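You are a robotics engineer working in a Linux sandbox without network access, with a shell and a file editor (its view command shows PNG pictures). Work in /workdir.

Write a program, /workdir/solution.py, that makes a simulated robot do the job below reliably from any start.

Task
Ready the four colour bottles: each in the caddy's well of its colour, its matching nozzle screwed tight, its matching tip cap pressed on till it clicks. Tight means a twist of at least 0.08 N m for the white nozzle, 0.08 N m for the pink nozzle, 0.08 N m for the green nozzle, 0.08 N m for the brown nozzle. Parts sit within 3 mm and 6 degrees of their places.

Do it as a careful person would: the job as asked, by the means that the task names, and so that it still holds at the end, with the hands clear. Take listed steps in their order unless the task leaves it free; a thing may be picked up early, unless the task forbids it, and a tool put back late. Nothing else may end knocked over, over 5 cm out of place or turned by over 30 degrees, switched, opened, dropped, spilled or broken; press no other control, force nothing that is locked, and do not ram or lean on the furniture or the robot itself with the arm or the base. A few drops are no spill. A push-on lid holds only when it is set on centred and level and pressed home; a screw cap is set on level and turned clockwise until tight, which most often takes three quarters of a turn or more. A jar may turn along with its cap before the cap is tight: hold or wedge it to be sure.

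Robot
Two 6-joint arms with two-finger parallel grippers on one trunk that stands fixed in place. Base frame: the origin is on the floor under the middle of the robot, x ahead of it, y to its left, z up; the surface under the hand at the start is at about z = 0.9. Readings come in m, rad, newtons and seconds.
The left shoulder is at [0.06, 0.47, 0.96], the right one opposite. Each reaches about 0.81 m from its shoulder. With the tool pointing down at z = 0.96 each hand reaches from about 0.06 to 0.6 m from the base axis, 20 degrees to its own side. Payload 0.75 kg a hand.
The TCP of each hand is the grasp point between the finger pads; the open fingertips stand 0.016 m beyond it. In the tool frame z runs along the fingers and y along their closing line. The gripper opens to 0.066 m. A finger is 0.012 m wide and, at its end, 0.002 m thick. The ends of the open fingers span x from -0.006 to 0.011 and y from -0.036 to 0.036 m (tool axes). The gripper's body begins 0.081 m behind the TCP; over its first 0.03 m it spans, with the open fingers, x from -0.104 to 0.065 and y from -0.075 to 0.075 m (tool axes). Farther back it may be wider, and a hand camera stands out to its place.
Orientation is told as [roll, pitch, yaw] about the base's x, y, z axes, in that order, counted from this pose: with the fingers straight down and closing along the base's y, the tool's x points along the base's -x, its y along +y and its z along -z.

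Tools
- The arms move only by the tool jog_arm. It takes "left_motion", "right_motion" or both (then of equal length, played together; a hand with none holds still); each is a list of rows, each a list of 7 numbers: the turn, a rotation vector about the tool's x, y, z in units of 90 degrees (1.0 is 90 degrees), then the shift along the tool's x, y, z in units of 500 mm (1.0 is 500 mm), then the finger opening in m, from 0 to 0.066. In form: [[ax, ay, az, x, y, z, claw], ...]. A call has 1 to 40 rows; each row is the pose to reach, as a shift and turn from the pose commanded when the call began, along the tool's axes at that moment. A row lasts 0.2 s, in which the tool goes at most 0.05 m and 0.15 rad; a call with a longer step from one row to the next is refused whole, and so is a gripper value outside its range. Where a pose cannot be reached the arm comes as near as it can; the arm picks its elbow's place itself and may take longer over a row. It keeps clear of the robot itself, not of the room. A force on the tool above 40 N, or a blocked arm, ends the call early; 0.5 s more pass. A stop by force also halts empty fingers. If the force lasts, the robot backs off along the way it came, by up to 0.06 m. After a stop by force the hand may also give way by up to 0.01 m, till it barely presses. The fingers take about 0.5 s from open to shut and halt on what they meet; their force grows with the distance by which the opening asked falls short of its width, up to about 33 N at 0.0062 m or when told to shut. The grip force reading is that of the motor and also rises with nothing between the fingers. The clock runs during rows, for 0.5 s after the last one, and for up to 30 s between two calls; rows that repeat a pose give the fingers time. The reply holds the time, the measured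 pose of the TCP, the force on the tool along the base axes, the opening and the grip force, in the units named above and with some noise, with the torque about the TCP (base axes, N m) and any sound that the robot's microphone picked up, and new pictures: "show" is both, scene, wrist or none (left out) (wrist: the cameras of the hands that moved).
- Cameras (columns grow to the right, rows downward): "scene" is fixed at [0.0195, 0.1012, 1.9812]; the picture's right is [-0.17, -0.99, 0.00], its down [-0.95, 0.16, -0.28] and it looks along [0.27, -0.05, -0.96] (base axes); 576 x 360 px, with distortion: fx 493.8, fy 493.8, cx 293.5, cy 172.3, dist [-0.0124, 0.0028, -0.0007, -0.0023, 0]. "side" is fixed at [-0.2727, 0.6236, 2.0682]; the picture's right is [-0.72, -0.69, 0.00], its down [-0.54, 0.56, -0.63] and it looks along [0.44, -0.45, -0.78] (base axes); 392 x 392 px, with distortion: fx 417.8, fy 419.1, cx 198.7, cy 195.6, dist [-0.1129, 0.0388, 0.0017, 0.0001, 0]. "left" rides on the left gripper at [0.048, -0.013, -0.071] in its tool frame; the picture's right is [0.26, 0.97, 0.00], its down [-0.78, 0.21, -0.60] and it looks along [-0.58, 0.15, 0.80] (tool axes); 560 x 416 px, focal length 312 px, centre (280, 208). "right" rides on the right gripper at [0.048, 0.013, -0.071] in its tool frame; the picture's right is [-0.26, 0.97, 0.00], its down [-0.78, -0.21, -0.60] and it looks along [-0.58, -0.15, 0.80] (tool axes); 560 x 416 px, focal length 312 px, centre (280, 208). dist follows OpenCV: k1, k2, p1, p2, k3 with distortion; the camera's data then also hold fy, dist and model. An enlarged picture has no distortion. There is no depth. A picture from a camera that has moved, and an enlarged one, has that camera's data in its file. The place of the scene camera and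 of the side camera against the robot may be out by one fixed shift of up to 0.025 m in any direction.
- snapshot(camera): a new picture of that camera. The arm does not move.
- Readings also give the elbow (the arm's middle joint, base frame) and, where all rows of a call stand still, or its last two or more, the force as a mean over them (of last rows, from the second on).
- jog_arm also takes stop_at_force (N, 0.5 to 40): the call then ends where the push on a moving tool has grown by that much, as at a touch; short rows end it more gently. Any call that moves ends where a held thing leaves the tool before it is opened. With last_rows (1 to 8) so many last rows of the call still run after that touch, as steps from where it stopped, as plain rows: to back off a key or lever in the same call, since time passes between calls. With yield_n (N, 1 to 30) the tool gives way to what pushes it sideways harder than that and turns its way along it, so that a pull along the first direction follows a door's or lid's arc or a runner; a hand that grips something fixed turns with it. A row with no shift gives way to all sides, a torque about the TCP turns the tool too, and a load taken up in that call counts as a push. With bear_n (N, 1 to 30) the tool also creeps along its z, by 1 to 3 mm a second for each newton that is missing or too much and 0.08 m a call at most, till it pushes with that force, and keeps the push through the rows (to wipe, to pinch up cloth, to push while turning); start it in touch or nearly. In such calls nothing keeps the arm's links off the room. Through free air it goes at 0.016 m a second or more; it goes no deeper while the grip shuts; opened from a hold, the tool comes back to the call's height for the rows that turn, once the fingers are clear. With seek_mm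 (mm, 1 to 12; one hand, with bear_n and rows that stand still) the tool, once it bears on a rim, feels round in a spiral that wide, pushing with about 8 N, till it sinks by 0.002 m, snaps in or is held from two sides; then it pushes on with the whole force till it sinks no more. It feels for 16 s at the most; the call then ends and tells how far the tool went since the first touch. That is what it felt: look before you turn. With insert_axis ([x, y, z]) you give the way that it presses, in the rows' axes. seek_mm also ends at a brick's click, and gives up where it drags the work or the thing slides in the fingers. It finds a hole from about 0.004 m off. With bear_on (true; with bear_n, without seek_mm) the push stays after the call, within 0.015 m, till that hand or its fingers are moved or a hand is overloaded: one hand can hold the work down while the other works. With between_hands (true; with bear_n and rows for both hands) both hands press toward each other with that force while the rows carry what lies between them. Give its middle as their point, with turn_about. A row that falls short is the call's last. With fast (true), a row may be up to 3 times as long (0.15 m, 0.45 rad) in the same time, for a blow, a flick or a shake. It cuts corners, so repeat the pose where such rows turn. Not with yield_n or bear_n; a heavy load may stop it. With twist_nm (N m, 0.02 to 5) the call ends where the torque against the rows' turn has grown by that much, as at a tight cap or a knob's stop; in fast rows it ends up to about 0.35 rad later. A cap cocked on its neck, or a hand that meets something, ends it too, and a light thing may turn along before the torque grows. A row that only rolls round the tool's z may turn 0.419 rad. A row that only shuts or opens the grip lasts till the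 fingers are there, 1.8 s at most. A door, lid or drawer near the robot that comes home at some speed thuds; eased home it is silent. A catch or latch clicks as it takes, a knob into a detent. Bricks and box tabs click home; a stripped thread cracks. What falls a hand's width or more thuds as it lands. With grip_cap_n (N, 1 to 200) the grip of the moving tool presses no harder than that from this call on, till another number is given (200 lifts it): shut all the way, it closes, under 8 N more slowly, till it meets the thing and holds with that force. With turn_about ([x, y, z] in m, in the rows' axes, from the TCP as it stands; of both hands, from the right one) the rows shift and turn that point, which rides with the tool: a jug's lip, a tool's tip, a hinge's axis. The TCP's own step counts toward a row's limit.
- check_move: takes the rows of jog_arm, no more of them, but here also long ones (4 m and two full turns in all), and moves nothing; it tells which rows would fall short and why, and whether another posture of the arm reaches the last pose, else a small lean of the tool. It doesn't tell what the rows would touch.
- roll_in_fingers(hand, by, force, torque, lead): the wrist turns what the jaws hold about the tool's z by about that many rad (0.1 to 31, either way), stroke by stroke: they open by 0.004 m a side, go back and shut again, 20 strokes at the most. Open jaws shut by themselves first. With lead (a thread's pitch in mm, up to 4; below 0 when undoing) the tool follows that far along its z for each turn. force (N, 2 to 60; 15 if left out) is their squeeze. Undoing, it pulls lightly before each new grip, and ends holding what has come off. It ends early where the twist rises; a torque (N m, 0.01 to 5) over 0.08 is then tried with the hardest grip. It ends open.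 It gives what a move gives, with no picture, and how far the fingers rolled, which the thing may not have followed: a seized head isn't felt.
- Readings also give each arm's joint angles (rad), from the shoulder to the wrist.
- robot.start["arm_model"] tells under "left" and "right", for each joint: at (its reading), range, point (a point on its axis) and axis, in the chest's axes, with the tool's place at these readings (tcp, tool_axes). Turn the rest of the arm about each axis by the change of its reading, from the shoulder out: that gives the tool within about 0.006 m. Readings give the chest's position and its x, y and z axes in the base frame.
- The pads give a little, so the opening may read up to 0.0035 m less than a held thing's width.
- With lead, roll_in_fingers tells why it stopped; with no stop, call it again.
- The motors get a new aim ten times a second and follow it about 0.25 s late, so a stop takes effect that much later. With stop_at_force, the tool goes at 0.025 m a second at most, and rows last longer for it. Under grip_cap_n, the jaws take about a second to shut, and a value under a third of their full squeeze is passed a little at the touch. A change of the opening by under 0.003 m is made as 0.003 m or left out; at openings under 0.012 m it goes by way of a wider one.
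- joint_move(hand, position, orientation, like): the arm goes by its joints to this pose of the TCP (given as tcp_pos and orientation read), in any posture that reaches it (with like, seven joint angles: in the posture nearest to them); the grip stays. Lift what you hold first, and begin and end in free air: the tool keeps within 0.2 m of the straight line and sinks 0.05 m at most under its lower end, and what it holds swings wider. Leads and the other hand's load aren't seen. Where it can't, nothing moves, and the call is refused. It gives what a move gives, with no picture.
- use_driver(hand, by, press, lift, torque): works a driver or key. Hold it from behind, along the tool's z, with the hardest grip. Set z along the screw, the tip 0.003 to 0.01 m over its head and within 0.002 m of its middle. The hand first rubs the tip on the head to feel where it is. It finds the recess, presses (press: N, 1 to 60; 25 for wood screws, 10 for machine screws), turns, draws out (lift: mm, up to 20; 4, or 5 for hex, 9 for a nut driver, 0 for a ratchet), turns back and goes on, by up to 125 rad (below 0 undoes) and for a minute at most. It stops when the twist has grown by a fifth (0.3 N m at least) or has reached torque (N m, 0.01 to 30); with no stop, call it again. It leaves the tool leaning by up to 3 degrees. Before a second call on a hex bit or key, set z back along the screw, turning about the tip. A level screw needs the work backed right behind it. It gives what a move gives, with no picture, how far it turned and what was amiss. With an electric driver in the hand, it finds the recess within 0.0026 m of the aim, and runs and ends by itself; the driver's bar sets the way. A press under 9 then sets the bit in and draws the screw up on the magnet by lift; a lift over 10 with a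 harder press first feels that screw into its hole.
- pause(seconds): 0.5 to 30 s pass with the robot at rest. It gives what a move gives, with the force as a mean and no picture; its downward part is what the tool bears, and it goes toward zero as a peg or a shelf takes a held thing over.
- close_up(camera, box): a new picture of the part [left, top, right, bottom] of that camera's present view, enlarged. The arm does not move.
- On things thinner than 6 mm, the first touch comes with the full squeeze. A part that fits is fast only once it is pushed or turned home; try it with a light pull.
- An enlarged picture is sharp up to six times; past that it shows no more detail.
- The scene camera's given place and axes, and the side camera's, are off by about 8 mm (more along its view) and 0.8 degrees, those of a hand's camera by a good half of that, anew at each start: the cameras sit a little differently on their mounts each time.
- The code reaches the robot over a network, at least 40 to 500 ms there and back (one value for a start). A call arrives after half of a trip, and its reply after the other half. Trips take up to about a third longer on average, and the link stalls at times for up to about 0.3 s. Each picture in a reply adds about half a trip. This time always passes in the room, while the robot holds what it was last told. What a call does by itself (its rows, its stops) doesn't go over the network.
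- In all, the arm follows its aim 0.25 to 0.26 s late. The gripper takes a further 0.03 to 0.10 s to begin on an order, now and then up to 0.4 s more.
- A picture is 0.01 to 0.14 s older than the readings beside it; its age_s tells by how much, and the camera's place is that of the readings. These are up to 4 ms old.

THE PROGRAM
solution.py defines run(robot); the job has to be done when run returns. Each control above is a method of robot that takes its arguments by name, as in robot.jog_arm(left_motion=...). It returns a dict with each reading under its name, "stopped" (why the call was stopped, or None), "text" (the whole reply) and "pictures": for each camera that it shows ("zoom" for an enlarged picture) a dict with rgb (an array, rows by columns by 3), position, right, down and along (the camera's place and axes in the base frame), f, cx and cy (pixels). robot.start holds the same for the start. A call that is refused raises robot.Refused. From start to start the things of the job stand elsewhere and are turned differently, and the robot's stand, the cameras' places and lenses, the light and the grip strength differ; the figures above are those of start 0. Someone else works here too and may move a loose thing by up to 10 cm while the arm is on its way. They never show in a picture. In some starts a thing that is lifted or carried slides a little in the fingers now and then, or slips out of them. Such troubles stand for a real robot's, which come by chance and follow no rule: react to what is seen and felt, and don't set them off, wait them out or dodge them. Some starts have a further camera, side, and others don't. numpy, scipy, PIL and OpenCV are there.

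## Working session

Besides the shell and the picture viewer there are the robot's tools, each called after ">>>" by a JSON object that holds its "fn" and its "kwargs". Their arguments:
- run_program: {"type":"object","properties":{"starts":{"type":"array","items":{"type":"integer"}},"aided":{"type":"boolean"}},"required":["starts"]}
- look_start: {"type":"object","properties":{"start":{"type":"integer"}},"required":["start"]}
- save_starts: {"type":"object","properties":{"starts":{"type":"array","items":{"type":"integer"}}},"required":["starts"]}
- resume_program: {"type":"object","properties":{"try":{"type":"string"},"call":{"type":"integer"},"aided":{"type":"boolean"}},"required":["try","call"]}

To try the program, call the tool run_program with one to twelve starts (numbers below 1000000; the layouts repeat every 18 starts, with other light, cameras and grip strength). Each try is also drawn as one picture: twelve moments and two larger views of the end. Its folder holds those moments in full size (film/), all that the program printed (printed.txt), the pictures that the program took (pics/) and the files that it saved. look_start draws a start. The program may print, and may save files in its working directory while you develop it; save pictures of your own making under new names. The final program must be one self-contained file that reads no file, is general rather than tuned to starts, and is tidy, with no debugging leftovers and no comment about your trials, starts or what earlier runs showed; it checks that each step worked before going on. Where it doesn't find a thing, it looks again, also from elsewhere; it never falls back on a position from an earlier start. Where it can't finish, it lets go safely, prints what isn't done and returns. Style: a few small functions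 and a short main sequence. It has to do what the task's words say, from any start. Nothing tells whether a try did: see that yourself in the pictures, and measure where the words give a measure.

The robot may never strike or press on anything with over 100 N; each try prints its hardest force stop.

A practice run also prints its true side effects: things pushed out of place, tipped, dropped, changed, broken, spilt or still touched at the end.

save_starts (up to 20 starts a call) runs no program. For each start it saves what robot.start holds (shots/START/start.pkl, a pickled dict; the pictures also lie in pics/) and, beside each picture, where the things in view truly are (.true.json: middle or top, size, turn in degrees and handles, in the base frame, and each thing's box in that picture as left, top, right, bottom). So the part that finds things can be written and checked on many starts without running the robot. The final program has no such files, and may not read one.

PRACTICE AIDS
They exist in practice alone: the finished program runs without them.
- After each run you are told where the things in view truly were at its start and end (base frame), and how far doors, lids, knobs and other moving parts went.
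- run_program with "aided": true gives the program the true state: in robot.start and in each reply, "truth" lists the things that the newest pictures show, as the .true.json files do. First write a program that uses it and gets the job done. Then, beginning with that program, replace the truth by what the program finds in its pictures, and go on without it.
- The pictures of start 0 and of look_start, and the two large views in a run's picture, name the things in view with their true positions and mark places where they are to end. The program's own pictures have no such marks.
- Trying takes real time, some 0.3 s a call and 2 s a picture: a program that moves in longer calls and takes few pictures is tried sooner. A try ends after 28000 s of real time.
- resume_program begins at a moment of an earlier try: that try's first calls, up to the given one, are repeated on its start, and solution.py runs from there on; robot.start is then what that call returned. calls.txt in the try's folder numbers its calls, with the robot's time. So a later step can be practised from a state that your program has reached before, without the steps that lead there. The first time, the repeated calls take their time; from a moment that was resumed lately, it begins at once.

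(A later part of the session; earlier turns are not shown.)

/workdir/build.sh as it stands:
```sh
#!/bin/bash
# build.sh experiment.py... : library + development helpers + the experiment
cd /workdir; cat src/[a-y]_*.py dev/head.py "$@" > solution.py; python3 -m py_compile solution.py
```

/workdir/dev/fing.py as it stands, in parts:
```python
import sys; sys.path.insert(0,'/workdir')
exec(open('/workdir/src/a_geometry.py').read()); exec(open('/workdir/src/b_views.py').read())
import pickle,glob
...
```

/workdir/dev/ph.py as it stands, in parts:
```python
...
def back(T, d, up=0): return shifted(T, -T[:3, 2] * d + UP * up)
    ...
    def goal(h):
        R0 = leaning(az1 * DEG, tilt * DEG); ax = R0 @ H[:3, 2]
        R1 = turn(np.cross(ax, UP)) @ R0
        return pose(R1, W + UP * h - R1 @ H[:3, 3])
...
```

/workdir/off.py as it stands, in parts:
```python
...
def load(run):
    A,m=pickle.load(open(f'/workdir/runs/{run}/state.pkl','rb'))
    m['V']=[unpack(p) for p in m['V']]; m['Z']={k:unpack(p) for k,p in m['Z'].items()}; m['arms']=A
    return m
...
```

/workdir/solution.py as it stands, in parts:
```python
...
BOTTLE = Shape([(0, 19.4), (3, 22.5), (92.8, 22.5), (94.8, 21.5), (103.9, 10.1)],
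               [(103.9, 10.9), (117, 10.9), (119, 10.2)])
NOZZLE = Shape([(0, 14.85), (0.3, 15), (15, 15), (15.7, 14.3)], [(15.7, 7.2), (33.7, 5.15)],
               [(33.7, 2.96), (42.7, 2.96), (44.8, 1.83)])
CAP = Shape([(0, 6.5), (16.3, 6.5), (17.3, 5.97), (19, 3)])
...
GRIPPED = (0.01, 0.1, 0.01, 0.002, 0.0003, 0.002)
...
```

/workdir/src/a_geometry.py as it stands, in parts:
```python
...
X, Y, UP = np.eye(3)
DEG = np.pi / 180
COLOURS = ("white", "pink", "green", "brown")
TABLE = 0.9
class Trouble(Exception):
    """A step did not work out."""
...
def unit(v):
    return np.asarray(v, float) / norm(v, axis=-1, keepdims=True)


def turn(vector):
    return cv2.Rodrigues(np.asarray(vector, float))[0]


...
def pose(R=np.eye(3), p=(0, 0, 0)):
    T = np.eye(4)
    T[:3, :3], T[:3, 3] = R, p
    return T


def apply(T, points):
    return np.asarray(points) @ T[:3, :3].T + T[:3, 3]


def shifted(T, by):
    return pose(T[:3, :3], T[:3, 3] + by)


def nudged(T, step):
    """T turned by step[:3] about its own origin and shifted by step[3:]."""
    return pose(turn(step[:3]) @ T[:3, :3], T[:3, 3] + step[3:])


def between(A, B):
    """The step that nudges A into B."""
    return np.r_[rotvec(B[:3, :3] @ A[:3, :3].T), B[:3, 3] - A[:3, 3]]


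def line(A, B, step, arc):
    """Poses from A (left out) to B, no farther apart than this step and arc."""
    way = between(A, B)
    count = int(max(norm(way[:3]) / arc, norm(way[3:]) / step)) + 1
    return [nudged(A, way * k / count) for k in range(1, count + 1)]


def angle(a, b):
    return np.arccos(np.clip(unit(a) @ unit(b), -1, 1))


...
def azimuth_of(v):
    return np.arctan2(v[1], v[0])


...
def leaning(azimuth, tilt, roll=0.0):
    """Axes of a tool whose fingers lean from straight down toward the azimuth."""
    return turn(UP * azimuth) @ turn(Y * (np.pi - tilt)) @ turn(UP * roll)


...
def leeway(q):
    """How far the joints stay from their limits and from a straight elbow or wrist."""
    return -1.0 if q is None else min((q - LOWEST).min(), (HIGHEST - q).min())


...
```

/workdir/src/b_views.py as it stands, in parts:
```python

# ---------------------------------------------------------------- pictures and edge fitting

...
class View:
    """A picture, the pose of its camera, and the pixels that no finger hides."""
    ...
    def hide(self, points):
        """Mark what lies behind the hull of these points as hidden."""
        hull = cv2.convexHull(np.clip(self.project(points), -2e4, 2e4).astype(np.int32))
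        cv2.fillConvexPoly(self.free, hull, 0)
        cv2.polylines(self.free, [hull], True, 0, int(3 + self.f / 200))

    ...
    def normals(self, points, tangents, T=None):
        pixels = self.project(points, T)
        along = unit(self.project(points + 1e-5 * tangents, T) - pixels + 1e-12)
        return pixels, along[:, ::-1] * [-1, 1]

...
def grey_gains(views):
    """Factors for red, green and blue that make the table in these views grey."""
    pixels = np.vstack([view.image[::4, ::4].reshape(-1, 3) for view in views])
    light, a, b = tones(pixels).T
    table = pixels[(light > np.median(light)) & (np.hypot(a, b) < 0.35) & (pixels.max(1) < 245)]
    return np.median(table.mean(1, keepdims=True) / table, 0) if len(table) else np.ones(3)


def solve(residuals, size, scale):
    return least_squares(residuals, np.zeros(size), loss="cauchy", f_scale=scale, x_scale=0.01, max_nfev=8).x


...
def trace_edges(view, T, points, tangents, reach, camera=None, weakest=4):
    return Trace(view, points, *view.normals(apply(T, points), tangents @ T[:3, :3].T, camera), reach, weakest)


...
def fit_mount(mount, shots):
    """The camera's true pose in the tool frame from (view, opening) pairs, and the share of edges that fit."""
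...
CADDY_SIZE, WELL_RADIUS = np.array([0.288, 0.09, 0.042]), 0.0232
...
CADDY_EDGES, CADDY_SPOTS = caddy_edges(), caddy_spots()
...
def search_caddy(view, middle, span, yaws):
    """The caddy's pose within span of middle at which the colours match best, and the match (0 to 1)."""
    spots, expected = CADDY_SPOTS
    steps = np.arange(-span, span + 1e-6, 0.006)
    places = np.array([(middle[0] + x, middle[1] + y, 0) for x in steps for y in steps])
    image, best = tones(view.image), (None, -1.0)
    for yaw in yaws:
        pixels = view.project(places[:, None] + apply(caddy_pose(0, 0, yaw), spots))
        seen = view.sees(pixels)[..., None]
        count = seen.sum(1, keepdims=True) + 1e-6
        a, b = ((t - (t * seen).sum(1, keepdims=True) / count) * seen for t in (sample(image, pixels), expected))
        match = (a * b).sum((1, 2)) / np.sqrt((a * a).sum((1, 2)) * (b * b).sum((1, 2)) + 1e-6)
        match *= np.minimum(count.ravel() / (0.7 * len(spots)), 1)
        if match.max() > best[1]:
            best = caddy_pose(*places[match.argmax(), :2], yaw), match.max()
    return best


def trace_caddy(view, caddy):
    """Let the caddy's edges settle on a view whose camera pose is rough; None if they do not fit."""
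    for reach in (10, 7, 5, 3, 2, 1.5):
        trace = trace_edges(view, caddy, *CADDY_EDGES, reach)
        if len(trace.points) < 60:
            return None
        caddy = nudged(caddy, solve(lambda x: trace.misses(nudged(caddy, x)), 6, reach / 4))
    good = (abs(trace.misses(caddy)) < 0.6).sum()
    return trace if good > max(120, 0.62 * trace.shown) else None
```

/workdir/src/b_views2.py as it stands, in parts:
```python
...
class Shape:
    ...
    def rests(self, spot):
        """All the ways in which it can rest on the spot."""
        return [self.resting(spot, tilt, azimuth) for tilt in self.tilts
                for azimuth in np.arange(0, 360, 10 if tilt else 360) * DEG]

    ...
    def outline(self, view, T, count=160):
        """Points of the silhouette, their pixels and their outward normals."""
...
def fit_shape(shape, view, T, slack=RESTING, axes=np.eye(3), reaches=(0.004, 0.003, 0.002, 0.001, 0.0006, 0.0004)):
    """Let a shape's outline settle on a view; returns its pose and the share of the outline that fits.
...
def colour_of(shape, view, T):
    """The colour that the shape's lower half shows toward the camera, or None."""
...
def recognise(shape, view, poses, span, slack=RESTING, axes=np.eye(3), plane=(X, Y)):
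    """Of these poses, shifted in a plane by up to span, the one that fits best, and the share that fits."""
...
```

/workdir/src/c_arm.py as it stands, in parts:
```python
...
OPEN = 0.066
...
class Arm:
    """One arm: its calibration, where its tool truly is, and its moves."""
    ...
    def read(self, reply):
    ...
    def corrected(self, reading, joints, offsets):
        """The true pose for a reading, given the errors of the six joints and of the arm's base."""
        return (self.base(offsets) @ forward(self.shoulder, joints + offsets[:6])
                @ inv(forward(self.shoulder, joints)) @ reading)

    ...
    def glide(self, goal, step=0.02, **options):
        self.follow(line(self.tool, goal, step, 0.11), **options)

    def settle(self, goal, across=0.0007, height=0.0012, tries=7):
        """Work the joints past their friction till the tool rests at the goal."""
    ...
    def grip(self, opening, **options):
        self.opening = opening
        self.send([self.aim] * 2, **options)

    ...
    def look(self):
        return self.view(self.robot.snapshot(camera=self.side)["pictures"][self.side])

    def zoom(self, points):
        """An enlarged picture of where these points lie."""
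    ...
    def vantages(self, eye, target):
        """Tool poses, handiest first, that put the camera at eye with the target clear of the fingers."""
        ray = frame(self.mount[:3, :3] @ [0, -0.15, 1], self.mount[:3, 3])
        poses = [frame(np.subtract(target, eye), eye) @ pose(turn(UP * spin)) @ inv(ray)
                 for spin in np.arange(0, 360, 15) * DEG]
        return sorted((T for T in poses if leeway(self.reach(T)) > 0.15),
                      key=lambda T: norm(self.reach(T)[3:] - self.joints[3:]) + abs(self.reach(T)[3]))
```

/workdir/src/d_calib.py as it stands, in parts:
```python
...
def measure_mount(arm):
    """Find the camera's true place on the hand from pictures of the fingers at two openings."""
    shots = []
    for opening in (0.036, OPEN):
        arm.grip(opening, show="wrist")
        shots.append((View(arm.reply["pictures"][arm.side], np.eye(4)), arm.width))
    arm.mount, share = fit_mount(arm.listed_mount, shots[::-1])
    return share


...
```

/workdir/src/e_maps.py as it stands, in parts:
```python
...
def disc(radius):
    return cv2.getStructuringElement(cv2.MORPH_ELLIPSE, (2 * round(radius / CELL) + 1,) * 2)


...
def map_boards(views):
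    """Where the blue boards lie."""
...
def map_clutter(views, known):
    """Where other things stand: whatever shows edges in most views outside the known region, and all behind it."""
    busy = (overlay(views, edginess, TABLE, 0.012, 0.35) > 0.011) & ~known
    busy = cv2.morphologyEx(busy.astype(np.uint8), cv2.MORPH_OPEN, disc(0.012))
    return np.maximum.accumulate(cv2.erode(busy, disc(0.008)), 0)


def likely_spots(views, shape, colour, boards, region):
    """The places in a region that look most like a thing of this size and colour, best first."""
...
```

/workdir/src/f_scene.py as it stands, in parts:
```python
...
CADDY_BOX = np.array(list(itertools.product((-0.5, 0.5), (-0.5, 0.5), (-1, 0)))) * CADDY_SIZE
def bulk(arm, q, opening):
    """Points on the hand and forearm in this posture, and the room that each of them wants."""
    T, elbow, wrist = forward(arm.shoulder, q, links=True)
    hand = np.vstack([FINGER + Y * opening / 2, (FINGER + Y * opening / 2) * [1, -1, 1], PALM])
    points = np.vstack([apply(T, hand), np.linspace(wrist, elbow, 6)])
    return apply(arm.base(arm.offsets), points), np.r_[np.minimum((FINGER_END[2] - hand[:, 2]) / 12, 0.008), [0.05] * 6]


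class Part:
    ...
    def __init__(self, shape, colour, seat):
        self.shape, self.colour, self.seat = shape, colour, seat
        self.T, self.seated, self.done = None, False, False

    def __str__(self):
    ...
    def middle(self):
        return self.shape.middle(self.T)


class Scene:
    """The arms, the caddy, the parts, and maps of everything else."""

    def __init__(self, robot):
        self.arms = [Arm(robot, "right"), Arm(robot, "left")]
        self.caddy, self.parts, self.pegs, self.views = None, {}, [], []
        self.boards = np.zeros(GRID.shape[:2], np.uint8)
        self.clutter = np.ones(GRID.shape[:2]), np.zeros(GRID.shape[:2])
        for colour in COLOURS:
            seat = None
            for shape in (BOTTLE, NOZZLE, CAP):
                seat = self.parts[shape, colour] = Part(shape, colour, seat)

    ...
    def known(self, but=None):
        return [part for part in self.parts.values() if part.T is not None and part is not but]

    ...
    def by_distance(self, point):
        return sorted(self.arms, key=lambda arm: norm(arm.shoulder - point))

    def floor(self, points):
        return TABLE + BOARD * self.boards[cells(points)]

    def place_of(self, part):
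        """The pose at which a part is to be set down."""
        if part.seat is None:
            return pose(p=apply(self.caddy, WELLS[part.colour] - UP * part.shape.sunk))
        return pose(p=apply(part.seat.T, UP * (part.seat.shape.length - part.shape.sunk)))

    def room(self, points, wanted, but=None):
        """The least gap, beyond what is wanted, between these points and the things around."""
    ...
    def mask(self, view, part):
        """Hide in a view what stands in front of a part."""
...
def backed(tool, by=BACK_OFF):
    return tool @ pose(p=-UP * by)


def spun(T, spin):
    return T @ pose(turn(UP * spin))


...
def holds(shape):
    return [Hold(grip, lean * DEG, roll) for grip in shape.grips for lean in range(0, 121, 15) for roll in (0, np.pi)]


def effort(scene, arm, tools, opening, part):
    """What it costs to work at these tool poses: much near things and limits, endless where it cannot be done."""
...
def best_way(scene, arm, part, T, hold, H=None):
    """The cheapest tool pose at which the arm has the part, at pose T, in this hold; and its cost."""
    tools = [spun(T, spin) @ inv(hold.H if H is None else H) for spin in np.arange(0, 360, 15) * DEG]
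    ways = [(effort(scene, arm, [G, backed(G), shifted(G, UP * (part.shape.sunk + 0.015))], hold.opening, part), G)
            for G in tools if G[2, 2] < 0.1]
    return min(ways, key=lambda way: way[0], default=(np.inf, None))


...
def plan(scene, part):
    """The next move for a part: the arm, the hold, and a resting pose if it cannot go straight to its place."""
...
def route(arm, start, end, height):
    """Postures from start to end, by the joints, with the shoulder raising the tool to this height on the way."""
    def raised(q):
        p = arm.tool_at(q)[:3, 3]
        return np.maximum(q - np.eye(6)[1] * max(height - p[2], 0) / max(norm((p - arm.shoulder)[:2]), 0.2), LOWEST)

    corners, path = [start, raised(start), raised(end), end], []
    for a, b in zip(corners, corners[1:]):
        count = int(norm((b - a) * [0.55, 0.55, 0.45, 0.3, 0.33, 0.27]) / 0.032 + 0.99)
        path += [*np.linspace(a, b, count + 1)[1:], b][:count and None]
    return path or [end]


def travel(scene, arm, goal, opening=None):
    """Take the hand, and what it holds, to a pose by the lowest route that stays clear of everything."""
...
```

```bash
cd /workdir && git mv 2>/dev/null; mv src/d_calib.py old/ && cat > src/g_calib.py <<'E'


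# ---------------------------------------------------------------- calibration

def aim(scene, arm, eye, target):
    """Bring a hand's camera, with the fingers open, to look at the target from about this place."""
    inward = unit((arm.shoulder - eye) * [1, 1, 0]) + UP / 3
    for step in np.arange(0, 0.3, 0.02):
        for T in arm.vantages(eye + inward * step, target):
            if scene.room(*bulk(arm, arm.reach(T), OPEN)) > 0.005:
                return travel(scene, arm, T, OPEN)
    raise Trouble(f"the {arm.side} hand cannot look at {np.round(target, 2)}")


def measure_mount(scene, arm):
    """Find the camera's true place on the hand from pictures of the fingers at two openings."""
    fits = []
    for shift in (0, 0.08, 0.16):
        travel(scene, arm, shifted(arm.home, (X + UP / 2) * shift))
        shots = []
        for opening in (0.036, OPEN):
            arm.grip(opening, show="wrist")
            shots.append((View(arm.reply["pictures"][arm.side], np.eye(4)), arm.width))
        fits.append(fit_mount(arm.listed_mount, shots[::-1]))
        if fits[-1][1] > 0.85:
            break
    arm.mount = arm.fingers_mount = max(fits, key=lambda fit: fit[1])[0]


def adjust(arms, traces, caddy):
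    """Fit the joint offsets, the mounts and the caddy's place to all edges seen.

    Returns the caddy's pose and how far (pixels) each trace still misses.
    """
    def unpack(x):
        return ([a.offsets + x[3 + 17 * k:14 + 17 * k] for k, a in enumerate(arms)],
                [nudged(a.mount, x[14 + 17 * k:20 + 17 * k]) for k, a in enumerate(arms)],
                nudged(caddy, np.r_[0, 0, x[:3], 0]))

    def misses(x):
        offsets, mounts, place = unpack(x)
        sides = [arms.index(t.view.arm) for t in traces]
        return [t.misses(place, arms[k].corrected(t.view.reading, t.view.joints, offsets[k]) @ mounts[k])
                for t, k in zip(traces, sides)]

    def residuals(x):
        drift = [between(a.fingers_mount, m) * np.repeat([3000, 15000], 3) for a, m in zip(arms, unpack(x)[1])]
        loose = [o * [120, 240, 240, 40, 40, 40, 500, 500, 1000, 1000, 1000] for o in unpack(x)[0]]
        return np.concatenate(misses(x) + drift + loose + [x[:3] * 20])

    x = least_squares(residuals, np.zeros(3 + 17 * len(arms)), x_scale=0.01, max_nfev=6).x
    (offsets, mounts, place), errors = unpack(x), [np.sqrt(np.mean(m ** 2)) for m in misses(x)]
    for arm, o, m in zip(arms, offsets, mounts):
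        arm.offsets, arm.mount = o, m
    return place, errors


def find_caddy(scene):
    """Look for the caddy over the whole middle of the table, from one side after the other."""
    for x, y, arm in ((0.3, -0.1, 0), (0.3, 0.1, 1), (0.36, -0.2, 0), (0.36, 0.2, 1), (0.22, -0.02, 0)):
        aim(scene, scene.arms[arm], np.array([x, y, 1.3]), [x + 0.08, y / 3, TABLE])
        view = scene.arms[arm].look()
        trace, scene.caddy = trace_caddy(view, search_caddy(view, (0.4, y / 3), 0.24, np.arange(0, 360, 6) * DEG))
        if trace:
            return
    raise Trouble("the caddy was not found")


def caddy_traces(scene, arm):
    """Look at the caddy with the wrist in many postures, and give the edges seen each time."""
    for off, tilt, roll, height in ((-10, 10, 0, 0.22), (25, 20, 0, 0.26), (-35, 25, 60, 0.25), (20, 30, 140, 0.22),
                                    (-20, 45, 150, 0.26), (10, 20, -70, 0.28), (-25, 30, -130, 0.26)):
        target = scene.caddy[:3, 3] - 0.03 * arm.sign * Y
        R = leaning(azimuth_of(target - arm.shoulder) + arm.sign * off * DEG, tilt * DEG, arm.sign * roll * DEG)
        ray = R @ arm.mount[:3, :3] @ unit([0, -0.22, 1])
        T = pose(R, target + ray * height / ray[2] - R @ arm.mount[:3, 3])
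        poses = [shifted(T, step * unit((arm.shoulder - T[:3, 3]) * [1, 1, 0])) for step in np.arange(0, 0.3, 0.01)]
        for T in [T for T in poses if leeway(arm.reach(T)) > 0.1 and T[0, 3] < target[0]][:1]:
            travel(scene, arm, T)
            view, yaws = arm.look(), azimuth_of(scene.caddy[:3, 0]) + np.arange(-9, 10, 3) * DEG
            trace = trace_caddy(view, search_caddy(view, scene.caddy[:3, 3], 0.07, yaws))[0]
            if trace:
                yield trace


def calibrate(scene):
    """Work out where the tools and cameras truly are, relative to the caddy."""
    for arm in scene.arms:
        measure_mount(scene, arm)
    for _ in range(3):
        find_caddy(scene)
        traces, errors = [], [np.inf]
        for trace in itertools.chain(*(caddy_traces(scene, arm) for arm in scene.arms)):
            traces.append(trace)
            scene.caddy, errors = adjust(scene.arms, traces, scene.caddy)
        views = [[t.view for t in traces if t.view.arm is arm] for arm in scene.arms]
        if max(errors) < 2.5 and min(map(len, views)) > 3:
            for arm, own in zip(scene.arms, views):
                arm.gains = grey_gains(own)
            return
        for arm in scene.arms:
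            arm.offsets, arm.mount = np.zeros(11), arm.fingers_mount
    raise Trouble("the views of the caddy do not agree")


# ---------------------------------------------------------------- finding the parts

SURVEY = dict(right=[(0.25, 0.08, 0.33, -0.02), (0.26, 0.25, 0.35, 0.2), (0.44, 0.2, 0.5, 0.16),
                     (0.5, 0.34, 0.55, 0.32), (0.55, 0.47, 0.58, 0.47), (0.5, 0.62, 0.54, 0.62),
                     (0.3, 0.6, 0.36, 0.58), (0.33, 0.42, 0.38, 0.4)],
              left=[(0.25, 0.08, 0.33, 0), (0.42, 0.16, 0.48, 0.14), (0.5, 0.36, 0.5, 0.34),
                    (0.25, 0.44, 0.38, 0.38), (0.22, 0.25, 0.38, 0.25)])


def survey(scene, shift=0.0):
    """Take pictures of the whole table; each entry of SURVEY is where a camera stands and where it looks."""
    views = []
    for arm in scene.arms:
        for x, y, to_x, to_y in SURVEY[arm.side]:
            aim(scene, arm, np.array([x - shift, (shift - y) * arm.sign, 1.31]), [to_x, -to_y * arm.sign, TABLE])
            views.append(arm.look())
            views[-1].hide(apply(scene.caddy, CADDY_BOX))
    return views


def inspect(scene, shape, spot):
    """Look closely at a spot; if a part of this shape is there, note its pose."""
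    spot, arm = spot * [1, 1, 0] + UP * scene.floor(spot), scene.by_distance(spot)[0]
    aim(scene, arm, spot + UP * (0.27 + shape.length / 3) + unit((arm.shoulder - spot) * [1, 1, 0]) * 0.12, spot)
    view = arm.zoom(spot + UP * shape.length / 2 + np.r_[np.eye(3), -np.eye(3)] * (shape.length / 2 + 0.02))
    T, share = recognise(shape, view, shape.rests(spot), shape.radius + 0.008)
    part = scene.parts.get((shape, colour_of(shape, view, T)))
    if share > 0.62 and part and part.T is None:
        part.T = T


def search(scene, views, part):
    """Inspect the places that look most like a part in these views, until it is found."""
    for view, other in itertools.product(views, scene.known()):
        other.shape.hide(view, other.T)
    near = np.min([norm(GRID - arm.shoulder * [1, 1, 0], axis=-1) for arm in scene.arms], 0) < 0.68
    spots = likely_spots(views, part.shape, part.colour, scene.boards, near & (GRID[..., 0] > scene.front - 0.07))
    for spot in itertools.islice(spots, 5):
        if part.T is None:
            inspect(scene, part.shape, spot)


def take_stock(scene):
    """Map the boards, find the parts, and mark whatever else stands about as to be kept clear of."""
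    views = survey(scene)
    scene.boards = map_boards(views)
    for shape, colour in itertools.product((BOTTLE, NOZZLE, CAP), COLOURS[::-1]):
        search(scene, views, scene.parts[shape, colour])
    for view, part in itertools.product(views, scene.known()):
        part.shape.hide(view, part.T)
    from_caddy = norm(np.maximum(abs(apply(inv(scene.caddy), GRID)) - CADDY_SIZE / 2, 0)[..., :2], axis=-1)
    clutter = map_clutter(views, (cv2.dilate(scene.boards, disc(0.02)) > 0) | (from_caddy < 0.015)
                          | (GRID[..., 0] < scene.front + 0.05))
    scene.clutter = (cv2.distanceTransform(1 - clutter, cv2.DIST_L2, 5) * CELL,
                     TABLE + np.clip(1.5 * (from_caddy - 0.02), 0, 0.28))


def find(scene, part):
    """Make sure that a part's pose is known, looking again if it was lost."""
    if part.T is None and part.last_seen is not None:
        inspect(scene, part.shape, part.last_seen)
    for shift in (0, 0.05):
        if part.T is None:
            search(scene, survey(scene, shift), part)
    if part.T is None:
        raise Trouble(f"the {part} was not found")


def observe(scene, arm, part, slack=RESTING):
    """Correct a part's pose from an enlarged picture; False if it is not seen where it should be."""
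    view = scene.mask(arm.zoom(apply(part.T, part.shape.points)), part)
    T, share = fit_shape(part.shape, view, part.T, slack)
    if share > 0.6:
        part.T = T
    return share > 0.6


def check_hold(scene, arm):
    """See how the held part sits in the fingers."""
    part, axes = arm.held, arm.tool[:3, :3]
    part.T = arm.tool @ arm.hold
    view = arm.zoom(apply(part.T, part.shape.points))
    T, share = fit_shape(part.shape, view, part.T, GRIPPED, axes)
    if share < 0.7:
        poses = [arm.tool @ pose(turn(Y * a)) @ arm.hold for a in np.arange(-60, 61, 6) * DEG]
        T, share = max((T, share), recognise(part.shape, view, poses, 0.012, GRIPPED, axes, axes.T[::2]),
                       key=lambda fit: fit[1])
    if share < 0.5:
        raise Trouble(f"the {part} is not seen in the fingers")
    part.T, arm.hold = T, inv(arm.tool) @ T
E
cat > src/h_job.py <<'E'


# ---------------------------------------------------------------- moving a part

def close_in(arm, tool):
    """Move straight along the fingers to a pose, having settled just short of it."""
    arm.glide(backed(tool, 0.014))
    arm.settle(backed(tool, 0.014))
    arm.glide(tool, 0.006)
    arm.settle(tool, tries=2)


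def let_go(arm, opening):
    """Open the fingers and draw them back."""
    arm.grip(opening)
    arm.held = None
    arm.glide(backed(arm.tool), 0.012)


def pick(scene, arm, part, hold):
    """Take a part, after a last look at it, and lift it."""
    planned, tool = part.T, best_way(scene, arm, part, part.T, hold)[1]
    travel(scene, arm, backed(tool), hold.opening)
    if not observe(scene, arm, part):
        part.lose()
        raise Trouble(f"the {part} is no longer where it was")
    close_in(arm, part.T @ inv(planned) @ tool)
    arm.grip(0)
    if abs(arm.width + 0.001 - hold.width) > 0.003:
        let_go(arm, hold.opening)
        part.lose()
        raise Trouble(f"the fingers missed the {part}")
    arm.held, arm.hold, part.seated = part, hold.H, False
    arm.glide(shifted(arm.tool, UP * 0.03), 0.01)
    check_hold(scene, arm)


def carrying(arm, goal):
    """The tool pose, turned as little as can be, that puts the held part at the goal."""
    R = turn(np.cross((arm.tool @ arm.hold)[:3, 2], goal[:3, 2])) @ arm.tool[:3, :3]
    return pose(R, goal[:3, 3] - R @ arm.hold[:3, 3])


def hover(scene, arm, hold, goal, height):
    """Carry the held part to a height above the goal, and see how it then sits in the fingers."""
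    tool = best_way(scene, arm, arm.held, goal, hold, arm.hold)[1]
    if tool is None:
        raise Trouble(f"the {arm.held} cannot be set down as it is held")
    travel(scene, arm, shifted(tool, UP * height))
    check_hold(scene, arm)


def lower(arm, goal, sunk):
    """Lower the held part to the goal, straight over the last stretch; returns how far above it it stays."""
    tool = carrying(arm, goal)
    arm.glide(shifted(tool, UP * (sunk + 0.004)), 0.008)
    arm.settle(shifted(tool, UP * (sunk + 0.004)))
    arm.follow(line(shifted(tool, UP * (sunk + 0.004)), shifted(tool, -UP * 0.002), 0.003, 0.1))
    arm.held.T = arm.tool @ arm.hold
    return arm.held.T[2, 3] - goal[2, 3]


def set_down(scene, arm, hold, rest):
    """Set the held part down on the table for a new hold."""
    hover(scene, arm, hold, rest, 0.015)
    lower(arm, rest, 0)
    arm.held.T = rest
    let_go(arm, hold.opening)


def set_in(scene, arm, hold):
    """Set the held part into its place, and keep hold of it."""
    part = arm.held
    for _ in range(3):
        hover(scene, arm, hold, scene.place_of(part), part.shape.sunk + 0.016)
        if part.seat:
            observe(scene, arm, part.seat)
        if lower(arm, scene.place_of(part), part.shape.sunk) < 0.004:
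            part.T, part.seated = scene.place_of(part), True
            return
        arm.glide(shifted(arm.tool, UP * 0.02))
    raise Trouble(f"the {part} does not go into its place")


def bring(scene, part):
    """Take a part to its place, by way of the table if need be; returns the arm that has it there, and its hold."""
    for _ in range(4):
        find(scene, part)
        arm, hold, rest = plan(scene, part)
        pick(scene, arm, part, hold)
        if rest is None:
            set_in(scene, arm, hold)
            return arm, hold
        set_down(scene, arm, hold, rest)
    raise Trouble(f"the {part} cannot be brought to its place")


def seat(scene, part):
    """Bring a part to its place, let go of it, and see that it stays there."""
    arm, hold = bring(scene, part)
    let_go(arm, hold.opening)
    observe(scene, arm, part)


# ---------------------------------------------------------------- screwing and pressing

PITCH, THREAD, TIGHT = 0.003, 540 * DEG, 0.08


def longest_stroke(scene, part):
    """The arm and the hold that turn a nozzle farthest in one go, and the spins that it passes, clockwise."""
    strokes = []
    for arm, hold in itertools.product(scene.arms, [hold for hold in holds(NOZZLE) if hold.lean < 0.8]):
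        spins, run, last = -np.arange(56) * 10 * DEG, [], None
        for spin in spins:
            tool = spun(part.T, spin) @ inv(hold.H)
            cost, q = effort(scene, arm, [tool, backed(tool)], hold.opening, part), arm.reach(tool)
            run = [] if cost > 4 else (run[-18:] if run and abs(q - last).max() < 0.4 else []) + [(spin, cost)]
            last = q
            if len(run) > 2:
                worth = len(run) - 14 * hold.lean - 2 * np.mean([cost for spin, cost in run])
                strokes.append((worth, arm, hold, [spin for spin, cost in run]))
    if not strokes:
        raise Trouble(f"the {part} cannot be turned from any side")
    return max(strokes, key=lambda stroke: stroke[0])[1:]


def screw(scene, part):
    """Turn a nozzle clockwise till it is tight, pressing the bottle into its well so that it cannot turn along."""
    arm, hold, spins = longest_stroke(scene, part)
    travel(scene, arm, backed(spun(part.T, spins[0]) @ inv(hold.H)), hold.opening)
    observe(scene, arm, part)
    start, turned, twists = pose(p=part.T[:3, 3]), 0, []
    push = -UP * 14 + scene.caddy[:3, 0] * 3
    close_in(arm, spun(start, spins[0]) @ inv(hold.H))
    while turned < THREAD + 200 * DEG:
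        sinks = [min(turned + spins[0] - spin, THREAD) * PITCH / (2 * np.pi) for spin in spins]
        tools = [spun(shifted(start, -UP * sink), spin) @ inv(hold.H) for spin, sink in zip(spins, sinks)]
        arm.settle(tools[0], 0.001, tries=3)
        arm.grip(0)
        arm.follow(tools[:1] + tools + tools[-1:] * 2, push)
        twists.append(arm.torque[2])
        turned += spins[0] - spins[-1]
        arm.follow(tools[-1:] * 2)
        arm.grip(hold.opening)
        arm.follow([pose(T[:3, :3], T[:3, 3] + UP * (sink - sinks[-1])) for T, sink in zip(tools, sinks)][::-1])
    let_go(arm, hold.opening)
    part.T = shifted(start, -UP * THREAD * PITCH / (2 * np.pi))
    observe(scene, arm, part)


def press(arm, forces):
    """Push straight down, harder and harder, till a click is heard."""
    tool, arm.heard = arm.tool, ""
    for force in forces:
        arm.follow([tool] * 3, -UP * force)
        if "snap" in arm.heard or arm.tool[2, 3] < tool[2, 3] - 0.005:
            break
    arm.follow([arm.tool] * 2)
    return "snap" in arm.heard


def ready_bottle(scene, part):
    seat(scene, part)


def ready_nozzle(scene, part):
    if not part.seated:
        seat(scene, part)
    screw(scene, part)


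def ready_cap(scene, part):
    arm, hold = bring(scene, part)
    clicked = press(arm, (8, 14, 20, 26, 32))
    let_go(arm, hold.opening)
    observe(scene, arm, part)
    if not clicked:
        raise Trouble(f"the {part} did not click")
E
python3 - <<'E'
p='/workdir/src/b_views.py'; s=open(p).read()
a=s.index('def trace_caddy')
s=s[:a]+'''def trace_caddy(view, caddy):
    """Let the caddy's edges settle on a view from a rough pose; returns the edges that fit, or None, and its pose."""
    settled = caddy
    for reach in (10, 7, 5, 3, 2, 1.5):
        trace = trace_edges(view, settled, *CADDY_EDGES, reach)
        if len(trace.points) < 60:
            return None, caddy
        settled = nudged(settled, solve(lambda x: trace.misses(nudged(settled, x)), 6, reach / 4))
    good = abs(trace.misses(settled)) < 0.6
    trace.points, trace.found, trace.normals = trace.points[good], trace.found[good], trace.normals[good]
    return trace if good.sum() > max(120, 0.62 * trace.shown) else None, caddy
'''
s=s.replace('''at which the colours match best, and the match (0 to 1)."""''','''at which the colours match best."""''').replace("    return best\n\n\ndef trace_caddy","    return best[0]\n\n\ndef trace_caddy")
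open(p,'w').write(s)
p='/workdir/src/f_scene.py'; s=open(p).read()
s=s.replace("        self.T, self.seated, self.done = None, False, False\n","        self.T, self.last_seen, self.seated, self.done = None, None, False, False\n")
s=s.replace('''        return self.shape.middle(self.T)

''','''        return self.shape.middle(self.T)

    def lose(self):
        self.T, self.last_seen, self.seated, self.done = None, self.middle, False, False

''',1)
s=s.replace("self.caddy, self.parts, self.pegs, self.views = None, {}, [], []","self.caddy, self.parts, self.pegs = None, {}, []")
s=s.replace('''        path += [*np.linspace(a, b, count + 1)[1:], b][:count and None]
''','''        path += [*np.linspace(a, b, count + 1)[1:], b] if count else []
''')
open(p,'w').write(s)
E
cat > dev/head.py <<'E'


import pickle, time, os, sys, traceback, functools
np.set_printoptions(precision=3, suppress=True, linewidth=220)
D = dict(n=0, calls=0, t=0., truth={}, depth=0, scene=None, draw=True)
def log(*a):
    with open('log.txt', 'a') as f: print('%4d %5.0f' % (D['calls'], D['t']), '  ' * D['depth'], *a, file=f)
def extra(r):
    return ' | '.join(l for l in r['text'].split('\n') if not l.startswith(('left_', 'right_', 'chest', 't:', 'left joints', 'right joints', 'left joint', 'right joint')))
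class Spy:
    def __init__(s, robot): s.robot, s.start, s.Refused = robot, robot.start, robot.Refused; s.note(robot.start)
    def note(s, r):
        D['t'] = r.get('t', D['t'])
        for t in r.get('truth', []): D['truth'][t['name'].replace('squeeze ', '')] = t
    def __getattr__(s, name):
        def call(**k):
            r = getattr(s.robot, name)(**k); D['calls'] += 1; s.note(r)
            if r['stopped'] or 'heard' in r['text']: log('!!', name, r['stopped'], extra(r)[:250])
            return r
        return call
def mm(v): return np.round(np.asarray(v) * 1e3, 1)
def tru(part):
    t = D['truth'].get(str(part))
    return '' if t is None or part.T is None else 'est-truth %s z%.4f tilt %s/%.0f' % (mm(part.middle - t['centre']), t['centre'][2], t['tilt'], angle(part.T[:3, 2], UP) / DEG)
def draw(view, items, name):
    im = np.clip(view.image, 0, 255).astype(np.uint8)[..., ::-1].copy()
    im[view.free < 1] = im[view.free < 1] // 4 * 3 + np.array([60, 0, 0], np.uint8)
    for shape, T in items:
        for q in np.clip(shape.outline(view, T)[1], -9, 2000): cv2.circle(im, (int(q[0] * 4) - 2, int(q[1] * 4) - 2), 4, (0, 255, 255), -1, cv2.LINE_AA, 2)
    cv2.imwrite('d%04d_%s.jpg' % (D['calls'], name), im[::-1, ::-1])
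def pack(v): return dict(rgb=np.clip(v.image, 0, 255).astype(np.uint8), f=v.f, cx=v.centre[0], cy=v.centre[1], T=v.T, free=v.free.astype(np.uint8))
def wrap(name, before=None, after=None):
    f = globals()[name]
    def g(*a, **k):
        c = before(*a, **k) if before else None
        D['depth'] += 1
        try: r = f(*a, **k)
        finally: D['depth'] -= 1
        if after: after(r, c, *a, **k)
        return r
    globals()[name] = g
def _fit(r, c, shape, view, T, *a, **k):
    if len(a) < 3: D['fit'] = (shape, view, T, r, a)
def _rec(r, c, shape, view, poses, *a, **k): D['fit'] = (shape, view, poses[len(poses) // 2], r, a[1:])
def fitlog(tag, part=None):
    shape, view, T, (T2, q), a = D['fit']; draw(view, [(shape, T2)], tag.replace(' ', '_'))
    pickle.dump((shape.name, pack(view), T, T2, q, a), open('f%04d.pkl' % D['calls'], 'wb'))
    log(tag, 'share %.2f' % q, 'moved', mm(shape.middle(T2) - shape.middle(T)), '%.1fdeg' % (angle(T[:3, 2], T2[:3, 2]) / DEG), tru(part) if part else '')
def st(arm, tag):
    log(tag, arm.side, 'p', mm(arm.tool[:3, 3]), 'F', arm.force, 'M', arm.torque, 'w %.1f' % (arm.width * 1e3))
wrap('fit_shape', after=_fit); wrap('recognise', after=_rec)
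wrap('inspect', after=lambda r, c, sc, shape, spot: fitlog('inspect %s %s' % (shape.name, colour_of(shape, D['fit'][1], D['fit'][3][0])), sc.parts.get((shape, colour_of(shape, D['fit'][1], D['fit'][3][0])))))
wrap('observe', after=lambda r, c, sc, arm, part, *a: fitlog('observe %s' % part, part))
wrap('check_hold', after=lambda r, c, sc, arm: fitlog('hold %s' % arm.held, arm.held))
wrap('adjust', after=lambda r, c, *a: D.update(cal=np.round(r[1], 1)))
wrap('fit_mount', after=lambda r, c, *a: log('mount %.2f' % r[1]))
wrap('calibrate', after=lambda r, c, sc: log('calibrated', D['cal'], sc.caddy[:3, 3], D['truth'].get('colour caddy', {}).get('centre'), [a.gains for a in sc.arms]))
wrap('plan', after=lambda r, c, sc, part: log('plan', part, r[0].side, 'lean %.0f' % (r[1].lean / DEG), 'roll', int(r[1].H[1, 1] < 0) , None if r[2] is None else r[2][:3, 2:].T.ravel()))
wrap('lower', after=lambda r, c, arm, *a: st(arm, 'lowered %.1f' % (r * 1e3)))
wrap('close_in', after=lambda r, c, arm, tool: st(arm, 'closed in %s' % mm(between(tool, arm.tool)[3:])))
wrap('longest_stroke', after=lambda r, c, *a: log('stroke', r[0].side, 'lean %.0f' % (r[1].lean / DEG), round((r[2][0] - r[2][-1]) / DEG)))
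wrap('press', after=lambda r, c, arm, *a: st(arm, 'pressed %s' % r))
_follow = Arm.follow
def follow(self, path, push=np.zeros(3), **o):
    _follow(self, path, push, **o)
    if norm(push): st(self, 'push %s off %s %s' % (push.round(0), mm(between(path[-1], self.tool)[3:]), (between(path[-1], self.tool)[:3] / DEG).round(1)))
Arm.follow = follow
def save(scene, name):
    pickle.dump((scene.caddy, scene.boards, scene.clutter, scene.pegs, {str(p): {k: v for k, v in p.__dict__.items() if k not in ('shape', 'seat')} for p in scene.parts.values()},
                 [{k: v for k, v in a.__dict__.items() if k in ('mount', 'offsets', 'biases', 'aim', 'opening', 'lead', 'fingers_mount', 'trim', 'gains')} for a in scene.arms], D['calls']), open(name, 'wb'))
def restore(scene, name):
    scene.caddy, scene.boards, scene.clutter, scene.pegs, P, A, D['calls'] = pickle.load(open(name, 'rb'))
    for p in scene.parts.values(): p.__dict__.update(P[str(p)])
    for a, d in zip(scene.arms, A): a.__dict__.update(d); a.read(a.robot.start)
def mark(scene, tag=''):
    save(scene, 's%04d.pkl' % D['calls']); log('== saved', tag)
E
cat > dev/m1.py <<'E'
def run(robot):
    scene = Scene(Spy(robot))
    try:
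        calibrate(scene); mark(scene)
        take_stock(scene); mark(scene)
        cv2.imwrite('clutter.png', np.dstack([scene.boards * 255, (scene.clutter[0] == 0) * (scene.clutter[1] - .8) * 600, scene.boards * 0]).astype(np.uint8)[::-1, ::-1])
        for shape, step in ((BOTTLE, ready_bottle), (NOZZLE, ready_nozzle), (CAP, ready_cap)):
            for colour in COLOURS[::-1]:
                step(scene, scene.parts[shape, colour]); mark(scene, colour + shape.name)
    except Exception:
        log(traceback.format_exc()); print('failed at', D['calls'])
E
./build.sh dev/m1.py
```

```text
(no output)
```

>>> {"fn": "run_program", "kwargs": {"starts": [0,8], "aided": true}}

```text
start 0: the program ran to its end; ended at 1368 s after 701 calls; force stops 0; side effects: none; picture: runs/028_start0/film.png
truly, at the start (base frame, m): colour caddy middle [0.389, -0.008, 0.921], turned -96.0 degrees; white squeeze bottle middle [0.4, 0.24, 0.967], turned -100.0 degrees; pink squeeze bottle middle [0.31, 0.24, 0.967], turned -92.0 degrees; green squeeze bottle middle [0.33, 0.321, 0.967], turned -7.0 degrees; brown squeeze bottle middle [0.4, 0.33, 0.967], turned -76.0 degrees; white nozzle middle [0.395, -0.31, 0.93], turned -90.0 degrees; pink nozzle middle [0.247, -0.298, 0.911], turned -168.0 degrees; green nozzle middle [0.324, -0.461, 0.915], turned 114.0 degrees; brown nozzle middle [0.387, -0.26, 0.93], turned -90.0 degrees; white tip cap middle [0.343, -0.282, 0.914], turned -55.0 degrees; pink tip cap middle [0.265, -0.093, 0.906], turned 117.0 degrees; green tip cap middle [0.478, -0.271, 0.906], turned 74.0 degrees; brown tip cap middle [0.315, -0.31, 0.917], turned -90.0 degrees; nozzle board middle [0.355, -0.285, 0.907], turned -90.0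 degrees; digital scale tare button middle [0.544, 0.48, 0.919], slid to -0.0 (shut 0.0, open 0.002); bottle board middle [0.355, 0.285, 0.904], turned -90.0 degrees
truly, at the end (base frame, m): colour caddy middle [0.389, -0.009, 0.921], turned -96.0 degrees; white squeeze bottle middle [0.405, 0.092, 0.971], turned 36.0 degrees; pink squeeze bottle middle [0.398, 0.025, 0.971], turned 30.0 degrees; green squeeze bottle middle [0.393, -0.044, 0.971], turned 61.0 degrees; brown squeeze bottle middle [0.385, -0.111, 0.971], turned -50.0 degrees; white nozzle middle [0.405, 0.092, 1.041], turned -47.0 degrees; pink nozzle middle [0.398, 0.025, 1.041], turned -173.0 degrees; green nozzle middle [0.393, -0.044, 1.041], turned -170.0 degrees; brown nozzle middle [0.385, -0.111, 1.041], turned 43.0 degrees; white tip cap middle [0.405, 0.092, 1.062], turned -152.0 degrees; pink tip cap middle [0.398, 0.025, 1.062], turned -179.0 degrees; green tip cap middle [0.393, -0.044, 1.062], turned 166.0 degrees; brown tip cap middle [0.385, -0.111, 1.062], turned -116.0 degrees; colour bottle leaflet middle [0.585, 0.013, 1.033], turned -89.0 degrees; bottle board middle [0.355, 0.285, 0.904], turned -90.0 degrees; digital scale tare button middle [0.544, 0.48, 0.919], slid to -0.0 (shut 0.0, open 0.002)
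truly, parts that move: digital scale tare button slides from 0 (shut) to 2 (open) mm: -0 at the start, -0 to -0 on the way, -0 at the end

start 8: the program ran to its end; ended at 416 s after 181 calls; force stops 0; side effects: none; picture: runs/028_start8/film.png
truly, at the start (base frame, m): colour caddy middle [0.434, -0.048, 0.921], turned -101.0 degrees; white squeeze bottle middle [0.448, 0.207, 0.967], turned 46.0 degrees; pink squeeze bottle middle [0.36, 0.19, 0.967], turned -92.0 degrees; green squeeze bottle middle [0.36, 0.28, 0.967], turned -84.0 degrees; brown squeeze bottle middle [0.45, 0.28, 0.967], turned -76.0 degrees; white nozzle middle [0.445, -0.36, 0.93], turned -90.0 degrees; pink nozzle middle [0.292, -0.353, 0.911], turned -180.0 degrees; green nozzle middle [0.509, -0.444, 0.915], turned -114.0 degrees; brown nozzle middle [0.437, -0.31, 0.93], turned -90.0 degrees; white tip cap middle [0.399, -0.368, 0.914], turned -153.0 degrees; pink tip cap middle [0.297, -0.428, 0.906], turned -138.0 degrees; green tip cap middle [0.514, -0.55, 0.906], turned 72.0 degrees; brown tip cap middle [0.359, -0.378, 0.914], turned -136.0 degrees; nozzle board middle [0.405, -0.335, 0.907], turned -90.0 degrees; digital scale tare button middle [0.594, 0.43, 0.919], slid to -0.0 (shut 0.0, open 0.002); bottle board middle [0.405, 0.235, 0.904], turned -90.0 degrees
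truly, at the end (base frame, m): colour caddy middle [0.434, -0.048, 0.921], turned -101.0 degrees; white squeeze bottle middle [0.448, 0.207, 0.967], turned 46.0 degrees; pink squeeze bottle middle [0.36, 0.19, 0.967], turned -92.0 degrees; green squeeze bottle middle [0.36, 0.28, 0.967], turned -84.0 degrees; brown squeeze bottle middle [0.45, 0.28, 0.967], turned -76.0 degrees; white nozzle middle [0.445, -0.36, 0.93], turned -90.0 degrees; pink nozzle middle [0.292, -0.353, 0.911], turned -180.0 degrees; green nozzle middle [0.509, -0.444, 0.915], turned -114.0 degrees; brown nozzle middle [0.437, -0.31, 0.93], turned -90.0 degrees; white tip cap middle [0.399, -0.368, 0.914], turned -153.0 degrees; pink tip cap middle [0.297, -0.428, 0.906], turned -138.0 degrees; green tip cap middle [0.514, -0.55, 0.906], turned 72.0 degrees; brown tip cap middle [0.359, -0.378, 0.914], turned -136.0 degrees; nozzle board middle [0.405, -0.335, 0.907], turned -90.0 degrees; nozzle cap middle [0.604, -0.582, 1.061], turned -70.0 degrees; bottle board middle [0.405, 0.235, 0.904], turned -90.0 degrees
truly, parts that move: digital scale tare button slides from 0 (shut) to 2 (open) mm: -0 at the start, -0 to -0 on the way, -0 at the end
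failed at 181
```

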